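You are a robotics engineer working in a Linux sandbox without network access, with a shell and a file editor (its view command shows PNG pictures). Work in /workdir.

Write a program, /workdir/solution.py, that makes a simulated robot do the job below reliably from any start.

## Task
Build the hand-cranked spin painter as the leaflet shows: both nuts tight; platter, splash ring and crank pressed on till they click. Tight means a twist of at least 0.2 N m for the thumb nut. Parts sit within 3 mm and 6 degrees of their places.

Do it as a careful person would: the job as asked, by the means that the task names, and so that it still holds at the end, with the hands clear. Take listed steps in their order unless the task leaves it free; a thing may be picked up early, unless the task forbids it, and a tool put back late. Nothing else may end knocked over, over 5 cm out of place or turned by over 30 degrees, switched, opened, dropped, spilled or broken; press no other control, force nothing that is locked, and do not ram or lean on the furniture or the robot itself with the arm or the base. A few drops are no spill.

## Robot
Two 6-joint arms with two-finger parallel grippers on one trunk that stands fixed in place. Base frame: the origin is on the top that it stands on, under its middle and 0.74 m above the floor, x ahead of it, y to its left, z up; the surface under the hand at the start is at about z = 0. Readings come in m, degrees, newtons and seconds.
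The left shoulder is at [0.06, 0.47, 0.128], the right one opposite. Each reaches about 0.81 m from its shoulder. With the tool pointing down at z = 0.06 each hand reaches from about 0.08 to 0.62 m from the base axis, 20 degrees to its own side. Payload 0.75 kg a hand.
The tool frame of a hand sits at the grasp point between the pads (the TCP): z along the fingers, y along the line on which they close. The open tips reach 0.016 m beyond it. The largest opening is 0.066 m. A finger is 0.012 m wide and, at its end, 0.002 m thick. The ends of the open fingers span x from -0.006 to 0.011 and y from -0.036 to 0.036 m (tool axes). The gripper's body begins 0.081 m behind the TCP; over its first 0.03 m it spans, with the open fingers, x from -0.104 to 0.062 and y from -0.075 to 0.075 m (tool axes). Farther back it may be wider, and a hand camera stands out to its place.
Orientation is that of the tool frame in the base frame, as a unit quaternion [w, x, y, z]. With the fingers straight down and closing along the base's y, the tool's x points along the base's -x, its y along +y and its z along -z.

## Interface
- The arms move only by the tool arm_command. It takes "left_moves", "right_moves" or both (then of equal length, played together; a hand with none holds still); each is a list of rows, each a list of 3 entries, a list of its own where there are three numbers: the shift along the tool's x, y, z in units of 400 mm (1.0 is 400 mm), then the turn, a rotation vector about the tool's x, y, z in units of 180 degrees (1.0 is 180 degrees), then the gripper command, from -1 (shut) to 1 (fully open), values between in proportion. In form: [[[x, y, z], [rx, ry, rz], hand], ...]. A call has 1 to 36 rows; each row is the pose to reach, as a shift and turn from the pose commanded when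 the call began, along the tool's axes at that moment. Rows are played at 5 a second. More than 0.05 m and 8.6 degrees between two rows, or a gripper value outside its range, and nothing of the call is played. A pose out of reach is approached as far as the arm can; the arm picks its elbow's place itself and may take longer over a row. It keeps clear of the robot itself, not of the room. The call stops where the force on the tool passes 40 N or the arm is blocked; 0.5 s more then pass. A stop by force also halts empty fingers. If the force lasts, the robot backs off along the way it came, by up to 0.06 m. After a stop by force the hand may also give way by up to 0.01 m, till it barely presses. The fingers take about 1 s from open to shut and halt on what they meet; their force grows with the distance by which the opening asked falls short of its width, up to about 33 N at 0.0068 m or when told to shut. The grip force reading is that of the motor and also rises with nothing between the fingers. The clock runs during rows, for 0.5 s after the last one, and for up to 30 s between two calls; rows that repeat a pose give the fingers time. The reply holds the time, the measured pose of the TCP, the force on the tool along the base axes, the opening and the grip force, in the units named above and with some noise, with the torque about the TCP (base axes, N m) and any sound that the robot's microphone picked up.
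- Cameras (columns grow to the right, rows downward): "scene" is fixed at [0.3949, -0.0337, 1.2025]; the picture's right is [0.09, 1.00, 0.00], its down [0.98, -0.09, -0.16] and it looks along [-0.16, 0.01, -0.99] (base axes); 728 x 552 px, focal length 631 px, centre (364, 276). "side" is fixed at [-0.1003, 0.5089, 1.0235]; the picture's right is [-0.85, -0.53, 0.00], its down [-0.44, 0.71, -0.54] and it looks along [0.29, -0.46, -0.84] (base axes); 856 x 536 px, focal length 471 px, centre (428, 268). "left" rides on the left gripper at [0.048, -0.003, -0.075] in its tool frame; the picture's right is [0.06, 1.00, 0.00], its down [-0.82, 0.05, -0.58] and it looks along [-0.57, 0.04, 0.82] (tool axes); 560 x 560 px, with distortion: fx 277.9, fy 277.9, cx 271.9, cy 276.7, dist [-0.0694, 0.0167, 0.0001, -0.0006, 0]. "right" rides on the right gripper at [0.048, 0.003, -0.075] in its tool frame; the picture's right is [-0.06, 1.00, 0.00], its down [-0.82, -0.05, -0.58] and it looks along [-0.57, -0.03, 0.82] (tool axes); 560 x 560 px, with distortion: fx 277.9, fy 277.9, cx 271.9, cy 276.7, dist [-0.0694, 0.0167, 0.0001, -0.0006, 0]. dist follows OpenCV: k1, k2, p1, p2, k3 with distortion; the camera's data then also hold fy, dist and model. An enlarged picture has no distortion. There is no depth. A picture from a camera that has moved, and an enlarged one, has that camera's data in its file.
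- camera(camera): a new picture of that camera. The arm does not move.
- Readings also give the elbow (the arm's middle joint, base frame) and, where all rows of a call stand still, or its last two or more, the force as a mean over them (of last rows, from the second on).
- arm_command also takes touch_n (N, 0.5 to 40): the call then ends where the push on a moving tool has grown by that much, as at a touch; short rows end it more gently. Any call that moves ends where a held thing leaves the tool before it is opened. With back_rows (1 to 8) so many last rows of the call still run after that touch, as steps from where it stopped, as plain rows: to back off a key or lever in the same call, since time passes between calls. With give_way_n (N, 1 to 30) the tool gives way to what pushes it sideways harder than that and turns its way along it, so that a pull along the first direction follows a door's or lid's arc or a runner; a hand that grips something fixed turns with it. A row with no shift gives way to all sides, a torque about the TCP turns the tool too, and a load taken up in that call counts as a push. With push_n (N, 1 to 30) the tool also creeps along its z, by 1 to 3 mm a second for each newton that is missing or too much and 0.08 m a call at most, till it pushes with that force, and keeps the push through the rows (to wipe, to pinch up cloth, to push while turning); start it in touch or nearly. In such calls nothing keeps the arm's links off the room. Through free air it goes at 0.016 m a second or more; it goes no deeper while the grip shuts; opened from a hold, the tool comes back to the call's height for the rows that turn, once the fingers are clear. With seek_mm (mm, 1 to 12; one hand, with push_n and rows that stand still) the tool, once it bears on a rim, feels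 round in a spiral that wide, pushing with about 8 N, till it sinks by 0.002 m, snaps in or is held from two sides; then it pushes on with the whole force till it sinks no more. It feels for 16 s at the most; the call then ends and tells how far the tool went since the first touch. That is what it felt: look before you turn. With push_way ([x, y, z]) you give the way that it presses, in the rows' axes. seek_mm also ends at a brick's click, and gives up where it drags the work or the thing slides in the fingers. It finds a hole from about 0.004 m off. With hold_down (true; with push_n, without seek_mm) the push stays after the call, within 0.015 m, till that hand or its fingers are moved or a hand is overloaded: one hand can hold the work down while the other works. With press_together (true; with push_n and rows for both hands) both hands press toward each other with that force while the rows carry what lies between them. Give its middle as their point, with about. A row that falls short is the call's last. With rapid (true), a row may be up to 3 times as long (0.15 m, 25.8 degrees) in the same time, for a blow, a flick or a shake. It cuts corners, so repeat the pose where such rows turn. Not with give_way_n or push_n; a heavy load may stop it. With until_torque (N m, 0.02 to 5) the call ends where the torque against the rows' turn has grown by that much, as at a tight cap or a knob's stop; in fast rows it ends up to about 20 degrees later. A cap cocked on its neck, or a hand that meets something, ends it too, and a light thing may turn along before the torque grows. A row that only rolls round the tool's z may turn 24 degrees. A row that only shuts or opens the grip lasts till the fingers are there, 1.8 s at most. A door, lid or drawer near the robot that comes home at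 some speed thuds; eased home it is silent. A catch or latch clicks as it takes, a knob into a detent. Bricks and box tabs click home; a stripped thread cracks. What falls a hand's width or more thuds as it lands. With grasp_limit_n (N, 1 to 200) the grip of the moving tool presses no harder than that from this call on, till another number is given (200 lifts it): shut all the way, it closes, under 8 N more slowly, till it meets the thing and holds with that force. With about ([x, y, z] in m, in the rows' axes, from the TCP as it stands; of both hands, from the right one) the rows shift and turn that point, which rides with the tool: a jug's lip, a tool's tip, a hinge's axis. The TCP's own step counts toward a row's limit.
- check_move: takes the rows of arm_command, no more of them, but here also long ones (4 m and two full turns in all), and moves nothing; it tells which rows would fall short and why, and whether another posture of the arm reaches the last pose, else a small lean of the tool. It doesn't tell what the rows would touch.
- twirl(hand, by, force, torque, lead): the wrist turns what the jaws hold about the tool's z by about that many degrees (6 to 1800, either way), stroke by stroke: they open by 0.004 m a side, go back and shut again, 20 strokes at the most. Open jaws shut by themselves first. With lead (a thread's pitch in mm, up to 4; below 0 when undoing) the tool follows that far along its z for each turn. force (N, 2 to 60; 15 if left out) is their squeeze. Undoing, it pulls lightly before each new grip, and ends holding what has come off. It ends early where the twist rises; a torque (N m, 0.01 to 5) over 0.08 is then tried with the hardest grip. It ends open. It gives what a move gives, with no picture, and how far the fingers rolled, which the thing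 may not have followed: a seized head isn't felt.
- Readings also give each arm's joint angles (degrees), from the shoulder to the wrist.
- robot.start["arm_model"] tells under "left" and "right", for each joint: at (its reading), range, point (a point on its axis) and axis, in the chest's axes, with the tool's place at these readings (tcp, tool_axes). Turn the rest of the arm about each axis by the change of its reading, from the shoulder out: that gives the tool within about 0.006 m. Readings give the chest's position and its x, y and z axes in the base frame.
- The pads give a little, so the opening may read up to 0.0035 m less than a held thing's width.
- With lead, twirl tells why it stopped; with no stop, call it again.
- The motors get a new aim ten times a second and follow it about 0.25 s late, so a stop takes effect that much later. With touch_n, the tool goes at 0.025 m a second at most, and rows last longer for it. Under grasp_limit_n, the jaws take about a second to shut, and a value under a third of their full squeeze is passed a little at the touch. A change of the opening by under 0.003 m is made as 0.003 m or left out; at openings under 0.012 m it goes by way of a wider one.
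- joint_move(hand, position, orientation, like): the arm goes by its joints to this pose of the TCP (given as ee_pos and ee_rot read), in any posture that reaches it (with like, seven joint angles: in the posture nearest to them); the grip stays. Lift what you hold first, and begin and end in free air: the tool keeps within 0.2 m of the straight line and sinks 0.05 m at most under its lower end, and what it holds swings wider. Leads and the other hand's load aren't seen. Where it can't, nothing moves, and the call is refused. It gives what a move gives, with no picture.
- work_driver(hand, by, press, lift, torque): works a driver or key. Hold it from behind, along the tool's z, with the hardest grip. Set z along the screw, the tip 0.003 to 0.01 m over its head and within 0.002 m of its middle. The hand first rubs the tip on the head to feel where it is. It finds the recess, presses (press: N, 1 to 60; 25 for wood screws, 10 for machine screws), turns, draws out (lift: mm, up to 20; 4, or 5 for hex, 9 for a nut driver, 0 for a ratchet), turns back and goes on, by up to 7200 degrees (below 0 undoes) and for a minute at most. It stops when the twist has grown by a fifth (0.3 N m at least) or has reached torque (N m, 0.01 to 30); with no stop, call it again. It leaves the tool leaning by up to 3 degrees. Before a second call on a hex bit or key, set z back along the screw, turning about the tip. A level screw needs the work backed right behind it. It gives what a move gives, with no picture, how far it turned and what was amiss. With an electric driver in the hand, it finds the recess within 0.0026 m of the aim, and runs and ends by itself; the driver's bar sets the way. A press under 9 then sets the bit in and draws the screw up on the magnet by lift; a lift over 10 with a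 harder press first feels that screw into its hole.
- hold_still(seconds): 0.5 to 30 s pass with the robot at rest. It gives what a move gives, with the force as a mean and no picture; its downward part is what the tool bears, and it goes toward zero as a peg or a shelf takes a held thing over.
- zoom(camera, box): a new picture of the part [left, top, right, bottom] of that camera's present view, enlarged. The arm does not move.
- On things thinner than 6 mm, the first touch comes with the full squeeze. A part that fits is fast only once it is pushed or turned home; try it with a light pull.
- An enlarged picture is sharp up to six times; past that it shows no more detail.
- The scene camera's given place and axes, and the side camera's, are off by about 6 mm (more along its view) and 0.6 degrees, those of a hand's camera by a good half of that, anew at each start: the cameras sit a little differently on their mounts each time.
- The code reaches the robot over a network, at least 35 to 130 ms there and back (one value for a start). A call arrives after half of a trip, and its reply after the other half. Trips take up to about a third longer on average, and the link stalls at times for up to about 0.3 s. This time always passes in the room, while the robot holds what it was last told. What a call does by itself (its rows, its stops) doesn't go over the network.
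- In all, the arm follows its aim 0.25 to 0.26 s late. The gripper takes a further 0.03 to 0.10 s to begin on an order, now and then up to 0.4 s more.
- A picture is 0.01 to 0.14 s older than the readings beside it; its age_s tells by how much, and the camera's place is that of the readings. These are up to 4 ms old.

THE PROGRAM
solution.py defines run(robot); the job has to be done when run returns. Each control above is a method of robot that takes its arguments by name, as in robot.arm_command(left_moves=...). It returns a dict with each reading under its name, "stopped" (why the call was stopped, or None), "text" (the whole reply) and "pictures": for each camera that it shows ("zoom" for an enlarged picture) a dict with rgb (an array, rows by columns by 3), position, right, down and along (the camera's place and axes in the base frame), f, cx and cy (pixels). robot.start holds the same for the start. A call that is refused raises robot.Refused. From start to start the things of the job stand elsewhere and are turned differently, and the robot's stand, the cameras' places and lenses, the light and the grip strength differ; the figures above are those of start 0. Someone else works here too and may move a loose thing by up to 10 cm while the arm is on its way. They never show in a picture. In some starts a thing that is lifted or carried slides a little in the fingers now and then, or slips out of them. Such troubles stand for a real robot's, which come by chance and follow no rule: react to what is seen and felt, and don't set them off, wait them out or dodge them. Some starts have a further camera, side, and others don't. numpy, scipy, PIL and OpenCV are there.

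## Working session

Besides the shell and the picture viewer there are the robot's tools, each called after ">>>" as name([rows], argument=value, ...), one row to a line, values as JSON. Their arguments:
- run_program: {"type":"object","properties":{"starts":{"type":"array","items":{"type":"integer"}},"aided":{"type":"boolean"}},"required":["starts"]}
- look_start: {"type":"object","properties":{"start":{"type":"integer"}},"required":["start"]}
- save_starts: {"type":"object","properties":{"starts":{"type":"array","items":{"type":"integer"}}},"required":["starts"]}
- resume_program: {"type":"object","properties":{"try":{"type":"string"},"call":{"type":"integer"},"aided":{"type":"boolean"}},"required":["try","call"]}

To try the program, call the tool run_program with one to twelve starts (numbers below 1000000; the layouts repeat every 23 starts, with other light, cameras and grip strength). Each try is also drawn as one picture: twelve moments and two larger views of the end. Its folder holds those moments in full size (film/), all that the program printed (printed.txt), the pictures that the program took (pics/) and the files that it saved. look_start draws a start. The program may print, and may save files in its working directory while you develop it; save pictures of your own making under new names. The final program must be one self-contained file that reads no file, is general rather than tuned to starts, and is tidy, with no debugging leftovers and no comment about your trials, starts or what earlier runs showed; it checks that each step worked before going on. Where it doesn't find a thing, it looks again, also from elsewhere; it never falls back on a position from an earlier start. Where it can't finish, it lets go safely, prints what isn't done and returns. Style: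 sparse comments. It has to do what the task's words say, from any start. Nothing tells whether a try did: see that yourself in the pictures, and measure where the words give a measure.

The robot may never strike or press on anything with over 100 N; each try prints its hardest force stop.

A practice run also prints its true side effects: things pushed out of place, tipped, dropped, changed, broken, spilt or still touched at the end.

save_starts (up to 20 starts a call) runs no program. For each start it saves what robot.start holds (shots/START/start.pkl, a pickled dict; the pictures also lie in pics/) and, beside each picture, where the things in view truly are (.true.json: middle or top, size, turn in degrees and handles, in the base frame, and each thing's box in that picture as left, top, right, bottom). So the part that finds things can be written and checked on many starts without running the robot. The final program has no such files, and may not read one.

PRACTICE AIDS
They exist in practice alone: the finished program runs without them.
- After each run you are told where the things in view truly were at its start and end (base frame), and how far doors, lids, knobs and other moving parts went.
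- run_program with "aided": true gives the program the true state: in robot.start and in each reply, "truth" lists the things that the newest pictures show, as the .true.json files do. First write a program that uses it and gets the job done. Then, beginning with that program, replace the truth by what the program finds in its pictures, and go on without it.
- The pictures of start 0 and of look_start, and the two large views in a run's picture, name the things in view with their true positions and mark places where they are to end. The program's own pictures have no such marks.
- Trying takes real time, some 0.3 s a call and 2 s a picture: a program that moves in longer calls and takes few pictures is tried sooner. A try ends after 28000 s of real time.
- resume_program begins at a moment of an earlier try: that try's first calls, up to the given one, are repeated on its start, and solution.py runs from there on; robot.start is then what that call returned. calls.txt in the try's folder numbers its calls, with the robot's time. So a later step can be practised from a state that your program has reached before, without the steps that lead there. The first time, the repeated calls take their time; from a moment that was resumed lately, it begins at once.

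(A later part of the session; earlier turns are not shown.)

>>> run_program(starts=[12,13,14,15,16,17], aided=false)

```text
start 12: the program ran to its end; ended at 1334 s after 1168 calls; force stops 0; side effects: none; picture: runs/054_start12/film.png
truly, at the start (base frame, m): spinner base middle [0.298, -0.177, 0.038], turned -91.0 degrees; axle collar middle [0.387, -0.567, 0.004], turned 149.0 degrees; axle collar middle [0.175, -0.187, 0.004], turned -58.0 degrees; large gear middle [0.392, -0.449, 0.026], turned 176.0 degrees; medium gear middle [0.089, -0.179, 0.013], turned 135.0 degrees; small gear middle [0.235, -0.487, 0.03], turned 19.0 degrees; bridge plate middle [0.41, -0.18, 0.02], turned -90.0 degrees; long spacer middle [0.627, -0.448, 0.018], turned 3.0 degrees; washer middle [0.496, -0.289, 0.014], turned -91.0 degrees; long spacer middle [0.49, -0.628, 0.018], turned 7.0 degrees; washer middle [0.495, -0.341, 0.014], turned -91.0 degrees; splash tub middle [0.259, 0.12, 0.028], turned -100.0 degrees; small blank canvas middle [0.159, -0.032, 0.009], turned -17.0 degrees; thumb nut middle [0.494, -0.195, 0.007], turned -106.0 degrees; thumb nut middle [0.474, -0.058, 0.007], turned -102.0 degrees; platter middle [0.239, 0.305, 0.013], turned 14.0 degrees
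truly, at the end (base frame, m): spinner base middle [0.298, -0.177, 0.038], turned -91.0 degrees; large gear middle [0.296, -0.244, 0.052], turned -127.0 degrees; medium gear middle [0.298, -0.163, 0.039], turned 111.0 degrees; small gear middle [0.299, -0.118, 0.056], turned 90.0 degrees; bridge plate middle [0.41, -0.182, 0.021], turned -89.0 degrees; long spacer middle [0.295, -0.322, 0.036], turned 168.0 degrees; washer middle [0.496, -0.289, 0.014], turned -91.0 degrees; long spacer middle [0.301, -0.032, 0.036], turned 81.0 degrees; washer middle [0.495, -0.341, 0.014], turned -91.0 degrees; splash tub middle [0.259, 0.12, 0.028], turned -100.0 degrees; small blank canvas middle [0.159, -0.032, 0.009], turned -17.0 degrees; thumb nut middle [0.494, -0.195, 0.007], turned -106.0 degrees; thumb nut middle [0.474, -0.058, 0.007], turned -102.0 degrees; platter middle [0.239, 0.305, 0.013], turned 14.0 degrees; splash ring middle [0.423, 0.131, 0.012], turned -5.0 degrees; crank middle [0.289, -0.616, 0.01], turned 110.0 degrees
axle collar: the axle collar was not where it had been seen
bridge plate: the hand met something on its way down
bridge plate: the bridge plate lies otherwise than it had seemed
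bridge plate: the bridge plate lies otherwise than it had seemed
bridge plate: no hand can bring the bridge plate
bridge plate: no hand can bring the bridge plate
bridge plate: no hand can bring the bridge plate
bridge plate: no hand can bring the bridge plate
bridge plate: no hand can bring the bridge plate
bridge plate: the hand met something on its way down
bridge plate: the bridge plate does not go on
bridge plate: the hand met something on its way down
bridge plate: the bridge plate lies otherwise than it had seemed
GAVE UP 8
8 } could not be fitted")
<run_path>.Failed: the bridge plate could not be fitted

start 13: the program ran to its end; ended at 1298 s after 1155 calls; force stops 0; side effects: none; picture: runs/054_start13/film.png
truly, at the start (base frame, m): spinner base middle [0.271, 0.029, 0.038], turned -89.0 degrees; axle collar middle [0.211, -0.259, 0.004], turned 73.0 degrees; axle collar middle [0.165, 0.028, 0.004], turned 86.0 degrees; axle collar middle [0.154, -0.12, 0.004], turned 51.0 degrees; large gear middle [0.401, -0.232, 0.026], turned -7.0 degrees; medium gear middle [0.36, -0.446, 0.013], turned -46.0 degrees; small gear middle [0.444, -0.354, 0.03], turned 121.0 degrees; bridge plate middle [0.409, 0.035, 0.02], turned -89.0 degrees; long spacer middle [0.281, -0.278, 0.018], turned -144.0 degrees; washer middle [0.485, -0.057, 0.014], turned -95.0 degrees; long spacer middle [0.267, -0.385, 0.018], turned -118.0 degrees; washer middle [0.481, -0.109, 0.014], turned -95.0 degrees; splash tub middle [0.275, 0.311, 0.028], turned -88.0 degrees; small blank canvas middle [0.502, 0.45, 0.009], turned -73.0 degrees; thumb nut middle [0.49, 0.02, 0.007], turned -128.0 degrees; thumb nut middle [0.475, 0.178, 0.007], turned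 24.0 degrees
truly, at the end (base frame, m): spinner base middle [0.266, 0.022, 0.038], turned -92.0 degrees; axle collar middle [0.268, 0.081, 0.022], turned 97.0 degrees; large gear middle [0.263, -0.045, 0.052], turned 51.0 degrees; medium gear middle [0.266, 0.035, 0.039], turned 6.0 degrees; small gear middle [0.268, 0.081, 0.056], turned 178.0 degrees; bridge plate middle [0.266, 0.022, 0.061], turned -92.0 degrees; long spacer middle [0.272, 0.167, 0.035], turned -86.0 degrees; washer middle [0.271, 0.167, 0.062], turned -40.0 degrees; long spacer middle [0.26, -0.123, 0.035], turned -74.0 degrees; washer middle [0.26, -0.123, 0.062], turned 2.0 degrees; splash tub middle [0.267, 0.081, 0.089], turned -76.0 degrees; small blank canvas middle [0.268, 0.081, 0.1], turned 177.0 degrees; thumb nut middle [0.26, -0.123, 0.069], turned 155.0 degrees; thumb nut middle [0.272, 0.167, 0.069], turned 140.0 degrees; platter middle [0.268, 0.081, 0.089], turned -3.0 degrees; splash ring middle [0.267, 0.081, 0.122], turned 14.0 degrees
axle collar: the axle collar was not where it had been seen
done 1296.8 2345

start 14: the program ran to its end; ended at 1806 s after 1616 calls; force stops 0; side effects: none; picture: runs/054_start14/film.png
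truly, at the start (base frame, m): spinner base middle [0.297, -0.195, 0.038], turned -92.0 degrees; axle collar middle [0.575, -0.444, 0.004], turned 87.0 degrees; axle collar middle [0.524, -0.442, 0.004], turned -76.0 degrees; axle collar middle [0.196, -0.218, 0.004], turned 114.0 degrees; large gear middle [0.386, -0.455, 0.026], turned 6.0 degrees; medium gear middle [0.642, -0.592, 0.013], turned 52.0 degrees; small gear middle [0.636, -0.44, 0.03], turned 20.0 degrees; bridge plate middle [0.41, -0.18, 0.02], turned -90.0 degrees; long spacer middle [0.498, -0.169, 0.018], turned 84.0 degrees; washer middle [0.485, -0.305, 0.014], turned -75.0 degrees; long spacer middle [0.197, -0.395, 0.018], turned 2.0 degrees; washer middle [0.498, -0.355, 0.014], turned -75.0 degrees; splash tub middle [0.139, 0.122, 0.028], turned -163.0 degrees; small blank canvas middle [0.31, 0.15, 0.009], turned -134.0 degrees; thumb nut middle [0.491, -0.117, 0.007], turned 48.0 degrees; thumb nut middle [0.078, -0.079, 0.007], turned -142.0 degrees
truly, at the end (base frame, m): spinner base middle [0.294, -0.195, 0.038], turned -91.0 degrees; axle collar middle [0.292, -0.261, 0.022], turned -60.0 degrees; axle collar middle [0.295, -0.181, 0.022], turned -31.0 degrees; axle collar middle [0.295, -0.136, 0.022], turned 130.0 degrees; large gear middle [0.293, -0.262, 0.052], turned 43.0 degrees; medium gear middle [0.294, -0.181, 0.039], turned 142.0 degrees; bridge plate middle [0.294, -0.195, 0.061], turned -91.0 degrees; long spacer middle [0.291, -0.34, 0.035], turned 51.0 degrees; washer middle [0.297, -0.049, 0.062], turned -54.0 degrees; long spacer middle [0.297, -0.05, 0.035], turned 35.0 degrees; washer middle [0.291, -0.34, 0.062], turned -42.0 degrees; splash tub middle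 [0.295, -0.136, 0.089], turned 104.0 degrees; small blank canvas middle [0.295, -0.136, 0.1], turned 178.0 degrees; thumb nut middle [0.297, -0.05, 0.069], turned -41.0 degrees; thumb nut middle [0.291, -0.339, 0.069], turned 126.0 degrees; platter middle [0.295, -0.136, 0.089], turned 89.0 degrees
axle collar: the axle collar was not where it had been seen
axle collar: the part slipped out of the fingers
splash tub: the splash tub has left the fingers
splash ring: the splash ring does not go on
splash ring: the splash ring is not seen on the tub
done 1804.1 3169

start 15: the program ran to its end; ended at 1249 s after 1175 calls; force stops 0; side effects: none; picture: runs/054_start15/film.png
truly, at the start (base frame, m): spinner base middle [0.29, -0.08, 0.038], turned -90.0 degrees; axle collar middle [0.154, -0.258, 0.004], turned -53.0 degrees; axle collar middle [0.194, -0.11, 0.004], turned 72.0 degrees; axle collar middle [0.202, -0.379, 0.004], turned 101.0 degrees; large gear middle [0.392, -0.337, 0.026], turned -93.0 degrees; medium gear middle [0.294, -0.466, 0.013], turned -153.0 degrees; small gear middle [0.133, -0.352, 0.03], turned -109.0 degrees; bridge plate middle [0.4, -0.064, 0.02], turned -88.0 degrees; long spacer middle [0.645, -0.475, 0.018], turned 43.0 degrees; washer middle [0.488, -0.1, 0.014], turned -97.0 degrees; long spacer middle [0.492, -0.508, 0.018], turned 94.0 degrees; washer middle [0.482, -0.151, 0.014], turned -97.0 degrees; splash tub middle [0.284, 0.192, 0.028], turned -97.0 degrees; small blank canvas middle [0.431, 0.217, 0.009], turned -10.0 degrees; thumb nut middle [0.498, -0.019, 0.007], turned -51.0 degrees; thumb nut middle [0.147, -0.076, 0.007], turned -36.0 degrees
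truly, at the end (base frame, m): spinner base middle [0.29, -0.082, 0.038], turned -89.0 degrees; large gear middle [0.291, -0.149, 0.052], turned -52.0 degrees; medium gear middle [0.289, -0.068, 0.039], turned -112.0 degrees; bridge plate middle [0.29, -0.082, 0.061], turned -88.0 degrees; long spacer middle [0.293, -0.227, 0.035], turned 40.0 degrees; washer middle [0.286, 0.063, 0.062], turned -37.0 degrees; long spacer middle [0.286, 0.064, 0.035], turned 156.0 degrees; washer middle [0.293, -0.226, 0.062], turned -159.0 degrees; splash tub middle [0.287, -0.023, 0.089], turned -49.0 degrees; small blank canvas middle [0.288, -0.022, 0.1], turned -89.0 degrees; thumb nut middle [0.293, -0.227, 0.069], turned -77.0 degrees; thumb nut middle [0.286, 0.063, 0.069], turned 39.0 degrees; platter middle [0.288, -0.023, 0.089], turned 91.0 degrees; splash ring middle [0.287, -0.023, 0.122], turned -167.0 degrees; crank middle [0.292, -0.166, 0.083], turned -89.0 degrees; measuring cup middle [0.355, 0.508, 0.024], turned -90.0 degrees
done 1247.6 2311

start 16: the program ran to its end; ended at 649 s after 492 calls; force stops 0; side effects: none; picture: runs/054_start16/film.png
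truly, at the start (base frame, m): spinner base middle [0.283, -0.308, 0.038], turned -88.0 degrees; axle collar middle [0.174, -0.366, 0.004], turned -65.0 degrees; axle collar middle [0.419, -0.669, 0.004], turned -108.0 degrees; axle collar middle [0.21, -0.594, 0.004], turned -160.0 degrees; large gear middle [0.411, -0.571, 0.026], turned -168.0 degrees; medium gear middle [0.267, -0.685, 0.013], turned -23.0 degrees; small gear middle [0.551, -0.566, 0.03], turned 125.0 degrees; bridge plate middle [0.403, -0.308, 0.02], turned -86.0 degrees; long spacer middle [0.133, -0.29, 0.018], turned 136.0 degrees; washer middle [0.476, -0.377, 0.014], turned -77.0 degrees; long spacer middle [0.098, -0.585, 0.018], turned -107.0 degrees; washer middle [0.488, -0.428, 0.014], turned -77.0 degrees; splash tub middle [0.253, -0.053, 0.028], turned -93.0 degrees; small blank canvas middle [0.375, 0.176, 0.009], turned 161.0 degrees; thumb nut middle [0.475, -0.266, 0.007], turned -4.0 degrees; thumb nut middle [0.496, -0.172, 0.007], turned 144.0 degrees
truly, at the end (base frame, m): spinner base middle [0.283, -0.308, 0.038], turned -88.0 degrees; axle collar middle [0.173, -0.366, 0.004], turned -35.0 degrees; axle collar middle [0.419, -0.669, 0.004], turned -108.0 degrees; axle collar middle [0.21, -0.595, 0.004], turned -85.0 degrees; large gear middle [0.411, -0.571, 0.026], turned -168.0 degrees; medium gear middle [0.267, -0.685, 0.013], turned -23.0 degrees; small gear middle [0.551, -0.566, 0.03], turned 125.0 degrees; bridge plate middle [0.403, -0.308, 0.02], turned -86.0 degrees; long spacer middle [0.133, -0.29, 0.018], turned 136.0 degrees; washer middle [0.476, -0.377, 0.014], turned -77.0 degrees; long spacer middle [0.098, -0.585, 0.018], turned -107.0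 degrees; washer middle [0.488, -0.428, 0.014], turned -77.0 degrees; splash tub middle [0.253, -0.053, 0.028], turned -93.0 degrees; small blank canvas middle [0.375, 0.176, 0.009], turned 161.0 degrees; thumb nut middle [0.475, -0.266, 0.007], turned -4.0 degrees; thumb nut middle [0.496, -0.172, 0.007], turned 144.0 degrees
axle collar: the place of the axle collar is not seen
axle collar: the place of the axle collar is not seen
axle collar: the base was not where it had been seen
axle collar: the base was not where it had been seen
axle collar: the base was not where it had been seen
axle collar: the place of the axle collar is not seen
axle collar: the base was not where it had been seen
axle collar: the base was not where it had been seen
axle collar: the base was not where it had been seen
axle collar: the base was not where it had been seen
axle collar: the base was not where it had been seen
axle collar: the base was not where it had been seen
GAVE UP 0
0 e} could not be fitted")
<run_path>.Failed: the axle collar could not be fitted

start 17: the program ran to its end; ended at 1825 s after 1517 calls; force stops 0; side effects: none; picture: runs/054_start17/film.png
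truly, at the start (base frame, m): spinner base middle [0.301, -0.084, 0.038], turned -92.0 degrees; axle collar middle [0.375, -0.327, 0.004], turned -81.0 degrees; axle collar middle [0.129, -0.141, 0.004], turned 64.0 degrees; axle collar middle [0.317, -0.371, 0.004], turned -28.0 degrees; large gear middle [0.469, -0.384, 0.026], turned -75.0 degrees; medium gear middle [0.299, -0.498, 0.013], turned 96.0 degrees; small gear middle [0.235, -0.367, 0.03], turned -28.0 degrees; bridge plate middle [0.41, -0.08, 0.02], turned -90.0 degrees; long spacer middle [0.127, -0.261, 0.018], turned 81.0 degrees; washer middle [0.473, -0.195, 0.014], turned -87.0 degrees; long spacer middle [0.239, -0.576, 0.018], turned 66.0 degrees; washer middle [0.476, -0.247, 0.014], turned -87.0 degrees; splash tub middle [0.109, 0.303, 0.028], turned 159.0 degrees; small blank canvas middle [0.126, 0.125, 0.009], turned 49.0 degrees; thumb nut middle [0.487, 0.001, 0.007], turned -102.0 degrees; thumb nut middle [0.47, -0.072, 0.007], turned 132.0 degrees
truly, at the end (base frame, m): spinner base middle [0.295, -0.091, 0.038], turned -92.0 degrees; large gear middle [0.293, -0.158, 0.052], turned -46.0 degrees; medium gear middle [0.295, -0.077, 0.039], turned -159.0 degrees; small gear middle [0.297, -0.032, 0.056], turned 30.0 degrees; bridge plate middle [0.295, -0.09, 0.061], turned -92.0 degrees; long spacer middle [0.298, 0.054, 0.035], turned 65.0 degrees; washer middle [0.299, 0.054, 0.062], turned -54.0 degrees; long spacer middle [0.29, -0.236, 0.035], turned 37.0 degrees; washer middle [0.29, -0.236, 0.062], turned 6.0 degrees; splash tub middle [0.296, -0.031, 0.089], turned 95.0 degrees; small blank canvas middle [0.297, -0.031, 0.1], turned -1.0 degrees; thumb nut middle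 [0.29, -0.236, 0.069], turned 125.0 degrees; thumb nut middle [0.299, 0.054, 0.069], turned -117.0 degrees; platter middle [0.297, -0.032, 0.089], turned -91.0 degrees; splash ring middle [0.296, -0.031, 0.122], turned -138.0 degrees; crank middle [0.292, -0.175, 0.083], turned -91.0 degrees
bridge plate: the hand met something on its way down
bridge plate: the bridge plate lies otherwise than it had seemed
bridge plate: the bridge plate lies otherwise than it had seemed
splash tub: the hand met something on its way down
splash tub: the hand met something on its way down
splash tub: the hand met something on its way down
splash tub: the hand met something on its way down
platter: the platter lies otherwise than it had seemed
done 1824.2 3229
```

```bash
cd /workdir; grep -v -E "find_leaflet" runs/054_start16/dbg.txt | cut -c1-170 | head -90
```

```text
 165 bridge plate [406.4 -307.8 12.0 | -86.3 tilt 0.0] 1.22
 165 splash ring [426.1 -15.2 0.0 | 0.0 tilt 0.0] 1.45
 165 splash tub [256.5 -52.2 0.0 | 0.0 tilt 0.0] 1.41
 165 platter [146.2 179.2 0.0 | 89.8 tilt 0.0] 1.41
 165 washer rest [486.3 -402.2 0.0 | -76.9 tilt 0.0] 1.34
 165 small blank canvas [379.3 177.2 0.0 | 70.9 tilt 0.0] 1.42
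 165 base [286.9 -308.6 0.0 | 91.9 tilt 0.0] 0.85
 165 washer [492.2 -427.5 13.0 | 0.0 tilt 0.0] 1.44
 165 crank [324.5 -550.1 12.0 | -107.7 tilt 90.0] 1.06
 165 washer [480.3 -376.8 13.0 | 0.0 tilt 0.0] 1.34
 165 large gear [415.5 -571.1 0.0 | 2.7 tilt 0.0] 0.94
 165 thumb nut [499.8 -171.6 0.0 | 2.9 tilt 0.0] 1.22
 165 thumb nut [478.3 -265.5 0.0 | 1.8 tilt 0.0] 1.2
 165 long spacer [136.6 -289.9 0.0 | 0.0 tilt 0.0] 1.23
 165 medium gear [270.9 -685.5 0.0 | 7.1 tilt 0.0] 0.94
 165 washer rest [362.2 -274.0 0.0 | 94.0 tilt 0.0] 0.78
 165 axle collar [177.4 -365.7 0.0 | 0.0 tilt 0.0] 1.06
 165 small gear [554.3 -565.4 0.0 | 4.2 tilt 0.0] 0.94
 165 axle collar [422.7 -668.9 0.0 | 0.0 tilt 0.0] 0.93
 165 axle collar [213.3 -594.0 0.0 | 0.0 tilt 0.0] 0.9
 165 washer rest [347.4 150.4 0.0 | 125.4 tilt 0.0] 0.63
 165 platter [447.6 447.3 0.0 | 71.5 tilt 0.0] 0.62
 165 washer rest [562.8 621.5 0.0 | 90.4 tilt 0.0] 0.57
 165 crank [249.0 380.8 12.0 | 99.3 tilt 90.0] 0.57
 165 small blank canvas [360.1 464.7 0.0 | 6.4 tilt 0.0] 0.59
 165 small blank canvas [376.3 411.6 0.0 | 100.4 tilt 0.0] 0.58
 165 small blank canvas [380.4 537.7 0.0 | 0.4 tilt 0.0] 0.49
 165 axle collar [10.6 -148.3 0.0 | 0.0 tilt 0.0] 0.48
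 165 long spacer [99.9 -586.2 0.0 | 0.0 tilt 0.0] 0.44
 165 bridge rest [406.4 -307.8 0.0 | -86.3 tilt 0.0] 9.0
 165 ==== seat 0 axle collar real 366 clock 185.1
 165 plan axle collar [213.3 -594.0 0.0 | 0.0 tilt 0.0] direct right 0.0 0.0 0.0 [-40. -13. 148.   1.  46.   2.] [ 23.  -7. 137.   1.  51.   3.]
 167       fit 60 track pic 93 (1.37 0.46 0.00 | 0.00 0.00 -0.74) 0.43
 167       fit 61 track pic 93 (1.48 0.42 0.00 | 0.00 0.00 -0.76) 0.42
 168       fit 62 sight pic 94 (-0.28 -1.65 0.00 | 0.00 0.00 0.00) 0.17
 168 sight (-0.28 -1.65 0.00 | 0.00 0.00 0.00) 0.17
 168 TROUBLE the place of the axle collar is not seen 
 171 find_work (-0.76 -0.42 0.00 | 0.00 0.00 0.57) 0.50 0.50
 186 plan axle collar [422.7 -668.9 0.0 | 0.0 tilt 0.0] direct right 0.0 0.0 0.0 [-29.  22. 101.   1.  58.  -2.] [ 23.  -7. 137.   1.  51. -27.]
 188       fit 63 track pic 111 (-1.20 0.59 0.00 | 0.00 0.00 0.23) 0.52
 188       fit 64 track pic 111 (-1.19 0.62 0.00 | 0.00 0.00 0.22) 0.52
 189       fit 65 sight pic 112 (-1.97 -2.41 0.00 | 0.00 0.00 0.00) 0.13
 189 sight (-1.97 -2.41 0.00 | 0.00 0.00 0.00) 0.13
 189 TROUBLE the place of the axle collar is not seen 
 192 find_work (1.18 -0.67 0.00 | 0.00 0.00 -0.19) 0.50 0.50
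 207 plan axle collar [177.4 -365.7 0.0 | 0.0 tilt 0.0] direct right 0.0 0.0 0.0 [ 40. -22. 156.   1.  48.   7.] [ 23.  -7. 137.   1.  51.  32.]
 209       fit 66 track pic 129 (-1.41 -7.16 0.00 | 0.00 0.00 0.25) 0.46
 209       fit 67 track pic 129 (-1.43 -7.16 0.00 | 0.00 0.00 0.27) 0.46
 210       fit 68 sight pic 130 (0.89 0.14 0.00 | 0.00 0.00 -0.00) 0.72
 210 sight (0.89 0.14 0.00 | 0.00 0.00 -0.00) 0.72
 212       fit 69 recognise pic 131 (0.01 0.39 0.00 | 0.00 0.00 0.00) 0.84
 212       fit 70 recognise pic 131 (0.17 0.05 -0.30 | 0.01 -0.54 0.00) 0.87
 212 inspect axle collar [177.4 -365.3 0.0 | 0.0 tilt 0.0] 0.84 1.00 
 213    approach [ 1.4   0.01 14.45] [0.  0.7 2.3]
 214    approach [1.96 0.22 8.63] [-3.5 -1.   0.2]
 215    approach [ 1.82 -0.31  4.91] [3.2 1.1 0.1]
 216    approach [0.01 0.98 2.67] [1.3 0.1 2.7]
 217    approach [-0.35  0.08  1.36] [-2.3 -0.9  1.6]
 218    approach [-0.44 -0.76  0.17] [-2.5 -0.9  0.4]
 219 grasp width 0.0185 0.02 32.6
 221       fit 71 feel pic 132 (0.94 0.07 0.21 | -0.13 -0.50 0.01) 0.76
 221 feel axle collar (-0.84 -0.42 -0.23 | 0.37 -0.36 0.00) 0.76 width 0.0185
 221    carry (109.56 -9.73 40.85 | 0.35 0.05 -43.95)
 223       fit 72 feel pic 133 (-0.08 0.06 0.17 | 0.20 0.09 -0.00) 0.75
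 223 feel axle collar (0.09 0.04 -0.17 | -0.17 0.13 0.00) 0.75 width 0.0185
 223    carry (-1.80 1.44 -0.66 | -0.16 -0.19 -0.29)
 224       fit 73 track pic 134 (0.13 0.04 0.00 | 0.00 0.00 -0.02) 0.40
 224       fit 74 track pic 134 (0.16 0.02 0.00 | 0.00 0.00 -0.07) 0.40
 224 TROUBLE the base was not where it had been seen 
 226       fit 75 feel pic 135 (0.03 -0.03 -0.13 | 0.07 0.05 -0.00) 0.77
 226 feel axle collar (-0.04 -0.02 0.13 | -0.06 0.06 0.00) 0.77 width 0.0185
 226    carry (-112.92 11.77 -70.06 | 1.32 -1.21 73.98)
 228       fit 76 feel pic 136 (0.06 0.05 -0.03 | 0.27 -0.44 0.00) 0.78
 228 feel axle collar (-0.07 -0.03 0.03 | 0.25 -0.45 0.00) 0.78 width 0.0185
 228    carry (0.75 0.42 -1.60 | -0.47 0.34 -0.25)
 229    approach [ 2.93 -0.61 11.29] [-0.5 -1.2  0.5]
 230    approach [0.66 0.91 7.46] [2.8 0.1 1.8]
 231    approach [0.93 0.83 4.86] [-2.8 -0.1  0.4]
 232    approach [1.29 1.45 3.7 ] [-3.9 -1.  -0.3]
 233    approach [ 0.95 -0.25  2.42] [2.3 2.9 0.3]
 234    approach [0.43 0.26 0.12] [ 1.5 -0.4  3.1]
 235    lower [-0.09  0.36  1.35] [-2.8 -3.2  5.6]
 239 find_work (0.54 6.73 0.00 | 0.00 0.00 -0.26) 0.53 0.53
 256       fit 77 track pic 153 (-1.24 -7.36 0.00 | 0.00 0.00 0.52) 0.51
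 256       fit 78 track pic 153 (-1.26 -7.30 0.00 | 0.00 0.00 0.53) 0.51
 257       fit 79 spot pic 154 (0.34 -0.10 -6.33 | 0.00 0.00 -0.00) 0.15
 257       fit 80 spot pic 154 (0.65 1.17 1.44 | 0.00 0.00 -0.00) 0.07
 257       fit 81 spot pic 154 (0.44 0.62 1.14 | 0.00 0.00 -0.00) 0.13
 257       fit 82 spot pic 154 (0.26 -0.56 -5.21 | 0.00 0.00 -0.00) 0.06
 257 check axle collar (0.34 -0.10 -6.33 | 0.00 0.00 -0.00) 0.15 0.00 excess -6.3
```

View /workdir/runs/054_start16/film.png

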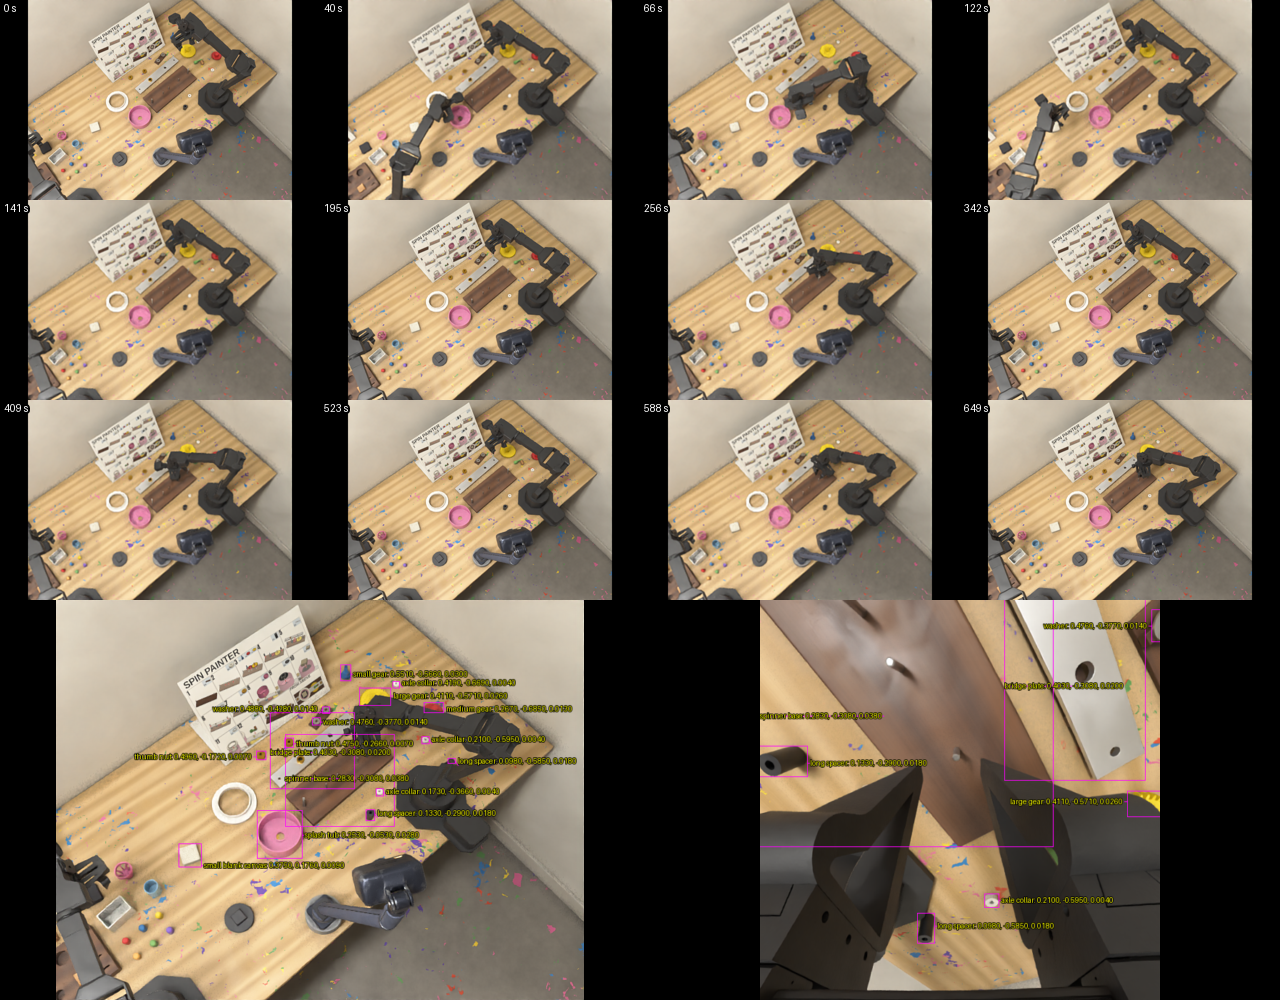

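```bash
cd /workdir; grep -v -E "find_leaflet" runs/054_start12/dbg.txt | head -26 | cut -c1-100; sed -n '/==== seat 8/,$p' runs/054_start12/dbg.txt | grep -v -E "genexpr|rummage" | cut -c1-170 | head -120
```

```text
 118 bridge plate [415.5 -180.4 12.0 | -89.8 tilt 0.0] 1.26
 118 base [303.9 -178.1 0.0 | -91.3 tilt 0.0] 1.2
 118 splash ring [427.8 130.1 0.0 | 0.0 tilt 0.0] 1.45
 118 small blank canvas [163.0 -33.1 0.0 | 73.4 tilt 0.0] 1.52
 118 splash tub [263.3 119.0 0.0 | 0.0 tilt 0.0] 1.35
 118 platter [242.4 302.7 0.0 | 14.1 tilt 0.0] 1.39
 118 thumb nut [498.8 -195.9 0.0 | -0.9 tilt 0.0] 1.43
 118 thumb nut [478.8 -58.9 0.0 | 4.6 tilt 0.0] 1.4
 118 crank [284.7 -638.8 12.0 | 109.4 tilt 90.0] 1.04
 118 medium gear [93.5 -180.2 0.0 | -0.1 tilt 0.0] 1.09
 118 long spacer [496.7 -629.7 0.0 | 0.0 tilt 0.0] 1.26
 118 axle collar [143.0 -352.1 0.0 | 0.0 tilt 0.0] 1.28
 118 large gear [398.2 -450.3 0.0 | 4.7 tilt 0.0] 0.91
 118 axle collar [179.9 -188.8 0.0 | 0.0 tilt 0.0] 1.17
 118 washer [501.5 -289.7 13.0 | 0.0 tilt 0.0] 1.11
 118 washer rest [501.0 -315.8 0.0 | 89.1 tilt 0.0] 0.78
 118 small gear [241.0 -488.2 0.0 | -1.6 tilt 0.0] 0.77
 118 small blank canvas [374.9 559.9 0.0 | 5.5 tilt 0.0] 0.65
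 118 long spacer [633.0 -449.5 0.0 | 0.0 tilt 0.0] 0.81
 118 washer [500.6 -341.8 13.0 | 0.0 tilt 0.0] 0.78
 118 axle collar [393.2 -569.0 0.0 | 0.0 tilt 0.0] 0.79
 118 platter [445.8 544.3 0.0 | -16.5 tilt 0.0] 0.49
 118 platter [-24.5 -31.6 0.0 | -12.7 tilt 0.0] 0.48
 118 bridge rest [415.5 -180.4 0.0 | -89.8 tilt 0.0] 9.0
 118 ==== seat 0 axle collar real 305 clock 129.6
 118 plan axle collar [393.2 -569.0 0.0 | 0.0 tilt 0.0] direct right 0.0 0.0 0.0 [-16.  12. 118.  -1
 485 ==== seat 8 bridge plate real 863 clock 474.3
 485 plan bridge plate [415.5 -180.3 12.0 | 90.1 tilt 0.0] direct right 0.9 0.9 0.0 [ 39.  27.  90.  -0.  65. 126.] [ 51.  11. 106.  -0.  64. -41.]
 487       fit 183 track pic 183 (0.60 0.60 0.00 | 0.00 0.00 -0.07) 0.73
 489       fit 184 recognise pic 184 (-0.04 -0.80 0.00 | 0.00 0.00 -0.06) 0.53
 489       fit 215 recognise pic 184 (-0.17 -2.89 -1.98 | 0.00 0.00 0.02) 0.54
 489 inspect bridge plate [415.4 -181.1 12.0 | 90.1 tilt 0.0] 0.53 0.94 
 490    approach [ 0.3   2.16 23.75] [1.5 0.5 2. ]
 491    approach [ 0.41  2.03 14.36] [1.6 0.2 1.4]
 492    approach [-0.43  1.67  7.57] [0.9 0.2 1.5]
 493    approach [0.73 0.62 4.63] [-4.5 -3.8  0.3]
 494    approach [-0.45 -0.48  2.29] [ 3.2  2.7 -0.1]
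 495    approach [ 0.38 -0.16  1.14] [-3.1 -2.1  1. ]
 496    approach [ 0.46 -0.17  0.95] [-2.8 -2.2  0.3]
 497    approach [ 0.54  0.11 -0.46] [-3.5 -2.8  0.4]
 498 grasp width 0.0476 0.048 33.1
 500       fit 216 feel pic 185 (-0.45 1.71 -0.56 | -0.19 -0.15 0.10) 0.48
 500       fit 217 feel pic 185 (-0.51 -2.20 -0.97 | 0.24 0.14 0.07) 0.49
 500       fit 218 feel pic 185 (-0.49 3.62 -0.88 | -0.57 0.22 0.17) 0.52
 500 feel bridge plate (1.71 -0.46 0.55 | -0.16 -0.19 -0.10) 0.48 width 0.0476
 500    carry (-112.26 0.67 64.91 | 2.21 2.03 178.86)
 502       fit 219 feel pic 186 (0.15 0.24 0.24 | -0.11 0.02 0.09) 0.49
 502       fit 220 feel pic 186 (0.00 -1.14 -1.13 | 0.62 -0.24 0.02) 0.51
 502       fit 221 feel pic 186 (0.11 -0.08 0.35 | -0.09 0.05 0.08) 0.49
 502 feel bridge plate (-0.24 -0.14 -0.24 | -0.01 0.11 -0.09) 0.49 width 0.0476
 502    carry (1.19 1.03 1.04 | 0.40 -0.17 -0.05)
 503       fit 222 track pic 187 (-0.16 -0.20 0.00 | 0.00 0.00 -0.08) 0.85
 504    approach [ 2.18  0.56 16.61] [-3.3 -2.1 -3. ]
 505    approach [ 1.77 -0.8   9.51] [ 1.   0.8 -1.8]
 506    approach [1.66 0.2  7.1 ] [-1.9 -2.7  0. ]
 507    approach [ 0.67 -0.08  4.11] [3.8 3.3 0.4]
 508    approach [ 0.66 -0.63  2.66] [3.1 1.7 5.9]
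 510    approach [ 0.86 -0.04  6.49] [ 2.5  2.4 -2.2]
 511    approach [ 0.6  -0.41  3.5 ] [ 2.4  2.  -1.5]
 512    approach [ 0.59 -0.32  3.31] [-3.8 -6.8  0.1]
 513    approach [ 0.91 -0.33  3.19] [-4.1 -8.8  1.9]
 514    approach [ 1.19 -0.48  3.2 ] [ -4.5 -10.5   5.3]
 516    approach [ 0.85 -0.08  5.27] [ 3.   4.4 -3.8]
 517    approach [ 0.77 -0.75  2.66] [ 3.4  4.3 -2.2]
 518    approach [ 0.64 -0.68  2.58] [4.  4.5 0.3]
 519    approach [ 0.93 -0.32  2.61] [4.5 3.4 4.1]
 520    approach [ 1.19 -0.24  2.52] [2.5 0.1 7.8]
 521       fit 223 feel pic 188 (0.05 -0.13 -0.32 | 4.65 -0.34 -0.54) 0.50
 521       fit 224 feel pic 188 (0.29 0.21 -1.12 | 4.92 -0.43 -0.40) 0.51
 521       fit 225 feel pic 188 (-0.09 -1.88 0.11 | 4.74 -0.55 -0.54) 0.54
 521 feel bridge plate (0.13 -0.05 0.32 | 0.21 -4.66 0.54) 0.50 width 0.0476
 521 peck [0. 0.] (1.23 -0.37 28.20 | 4.04 -0.33 -0.23) 15.8 [2.5 0.1 7.8]
 524       fit 226 feel pic 189 (0.04 -0.39 -0.13 | 0.16 -0.11 0.02) 0.52
 524       fit 227 feel pic 189 (0.17 5.23 0.05 | -0.73 0.07 0.03) 0.50
 524       fit 228 feel pic 189 (0.31 5.19 -0.48 | -0.52 0.01 0.08) 0.48
 524 feel bridge plate (0.39 -0.05 0.15 | 0.11 -0.16 -0.02) 0.52 width 0.0476
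 524    carry (-0.98 1.70 0.58 | -3.15 -0.14 0.10)
 526       fit 229 feel pic 190 (-0.01 -0.17 0.05 | -0.00 -0.04 0.01) 0.52
 526       fit 230 feel pic 190 (-0.07 2.57 0.26 | -0.53 0.05 -0.08) 0.49
 526       fit 231 feel pic 190 (-0.07 1.84 0.39 | -0.46 0.20 -0.08) 0.49
 526 feel bridge plate (0.17 0.00 -0.03 | 0.04 0.00 -0.00) 0.52 width 0.0476
 526    carry (2.03 0.41 0.23 | 0.22 0.05 -0.48)
 527       fit 232 track pic 191 (0.01 0.35 0.00 | 0.00 0.00 -0.04) 0.88
 528    approach [-0.36  1.51  6.78] [-0.3  0.1  0. ]
 529    approach [-0.15  1.82  6.27] [-1.7 -2.3  0.2]
 530    approach [-0.54  0.7   3.46] [1.2 1.4 3.4]
 531    approach [-0.23  0.73  3.36] [ 0.2  3.1 10.2]
 532       fit 233 feel pic 192 (-0.02 1.77 -0.07 | 2.97 -0.07 -0.22) 0.52
 532       fit 234 feel pic 192 (-0.17 2.37 -1.33 | 3.38 -0.03 -0.31) 0.50
 532       fit 235 feel pic 192 (-0.01 1.50 -0.13 | 3.04 -0.08 -0.20) 0.52
 532 feel bridge plate (-1.77 0.05 -0.09 | 0.00 -2.97 0.20) 0.52 width 0.0476
 532 peck [-0.25  0.  ] (-0.50 2.50 29.29 | 2.99 -0.29 0.13) 13.9 [ 0.2  3.1 10.2]
 535       fit 236 feel pic 193 (0.01 -0.35 0.08 | 0.06 0.11 -0.02) 0.53
 535       fit 237 feel pic 193 (0.00 -0.24 0.06 | 0.05 0.15 -0.01) 0.53
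 535       fit 238 feel pic 193 (0.00 -0.27 0.08 | 0.05 0.15 -0.01) 0.53
 535 feel bridge plate (0.36 -0.02 -0.05 | -0.11 -0.06 0.00) 0.53 width 0.0476
 535    carry (0.72 -1.77 -1.84 | -2.14 -0.45 0.04)
 537       fit 239 feel pic 194 (-0.07 -0.05 0.13 | -0.04 -0.05 -0.03) 0.52
 537       fit 240 feel pic 194 (-0.07 0.00 0.12 | -0.05 -0.04 -0.03) 0.52
 537       fit 241 feel pic 194 (-0.06 0.02 0.10 | -0.04 -0.04 -0.03) 0.52
 537 feel bridge plate (0.07 0.07 -0.12 | 0.05 0.04 0.04) 0.52 width 0.0476
 537    carry (1.27 0.13 0.04 | 0.12 -0.25 -0.19)
 538       fit 242 track pic 195 (-0.28 0.17 0.00 | 0.00 0.00 -0.01) 0.88
 539    approach [ 1.62 -0.27  6.98] [-0.3  0.4 -1.3]
 540    approach [1.33 0.05 5.97] [-2.2 -3.6  0.1]
 541    approach [ 0.55 -0.13  4.36] [2.1 1.  1. ]
 542    approach [ 1.03 -0.22  2.68] [2.6 2.3 7.1]
 544    approach [ 0.35 -0.42  5.16] [ 2.3  2.9 -3. ]
 545    approach [ 0.85 -0.14  3.45] [ 1.8  2.8 -0.2]
 546    approach [ 1.08 -0.18  2.65] [3.  1.8 6.5]
 548    approach [ 0.55 -0.22  6.24] [ 2.8  3.2 -3. ]
 549    approach [0.74 0.03 3.34] [ 2.1  2.  -2.6]
 550    approach [0.73 0.22 3.16] [-3.  -6.7  0.2]
 551    approach [ 0.85 -0.13  2.74] [3.  3.7 4.6]
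 552    approach [ 0.71 -0.17  2.77] [3.3 2.6 7.4]
 553       fit 243 feel pic 196 (0.05 2.14 -0.22 | 4.23 0.13 -0.18) 0.51
 553       fit 244 feel pic 196 (0.05 2.26 -0.14 | 4.18 0.11 -0.18) 0.52
 553       fit 245 feel pic 196 (0.05 2.13 -0.18 | 4.22 0.10 -0.17) 0.51
 553 feel bridge plate (-2.15 -0.02 -0.11 | -0.21 -4.22 0.10) 0.51 width 0.0476
 553 peck [-0.25  0.  ] (0.51 1.96 28.55 | 3.74 0.17 -0.04) 15.3 [3.3 2.6 7.4]
 556       fit 246 feel pic 197 (0.02 1.79 0.20 | -0.39 0.32 0.03) 0.51
 556       fit 247 feel pic 197 (-0.03 -0.16 0.14 | -0.05 0.17 0.01) 0.52
 556       fit 248 feel pic 197 (-0.11 -1.80 0.48 | 0.10 0.17 -0.02) 0.53
 556 feel bridge plate (-1.73 0.02 -0.49 | -0.30 0.39 -0.07) 0.51 width 0.0476
 556    carry (-0.50 -4.51 -0.51 | -2.80 -0.96 0.15)
 558       fit 249 feel pic 198 (0.06 -0.07 -0.01 | 0.00 0.04 0.00) 0.52
 558       fit 250 feel pic 198 (0.06 -0.08 -0.01 | 0.01 0.06 0.00) 0.52
 558       fit 251 feel pic 198 (0.06 -0.08 -0.04 | 0.02 0.05 0.00) 0.52
 558 feel bridge plate (0.06 -0.06 0.02 | -0.04 -0.00 -0.01) 0.52 width 0.0476
 558    carry (1.62 0.16 0.29 | -0.10 -0.32 -0.07)
 559       fit 252 track pic 199 (-0.26 0.20 0.00 | 0.00 0.00 -0.04) 0.88
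 560    approach [ 0.48 -0.73  5.62] [-0.3  0.6 -1.6]
 561    approach [ 0.68 -0.56  2.32] [-1.1  0.8 -0.9]
 562    approach [-0.46 -0.86 -0.19] [ 1.   0.2 -1.9]
 564    approach [0.9  0.12 7.14] [ 3.1  0.9 -2.3]
 565    approach [ 0.07 -0.32  3.66] [ 3.   2.5 -3.1]
 566    approach [-0.13  0.49  1.57] [-1.4 -2.4 -2.7]
 567    approach [-0.95 -0.64 -0.84] [ 2.5  2.2 -3.2]
 569    approach [-0.24  0.34  7.34] [ 4.4  4.7 -4.1]
 570    approach [0.25 1.19 4.85] [ 3.5  3.6 -0.4]
 571    approach [-0.35  0.59  3.08] [4.1 4.8 0.4]
 572    approach [-0.39  0.33  3.  ] [2.6 5.5 5. ]
 573    approach [0.19 0.42 2.89] [0.7 3.4 9.3]
 574       fit 253 feel pic 200 (-0.03 0.00 0.39 | 2.64 -0.17 -0.15) 0.55
 574       fit 254 feel pic 200 (0.15 -0.54 -0.58 | 3.11 -0.23 -0.05) 0.52
 574       fit 255 feel pic 200 (-0.02 -0.09 0.30 | 2.69 -0.17 -0.15) 0.55
```

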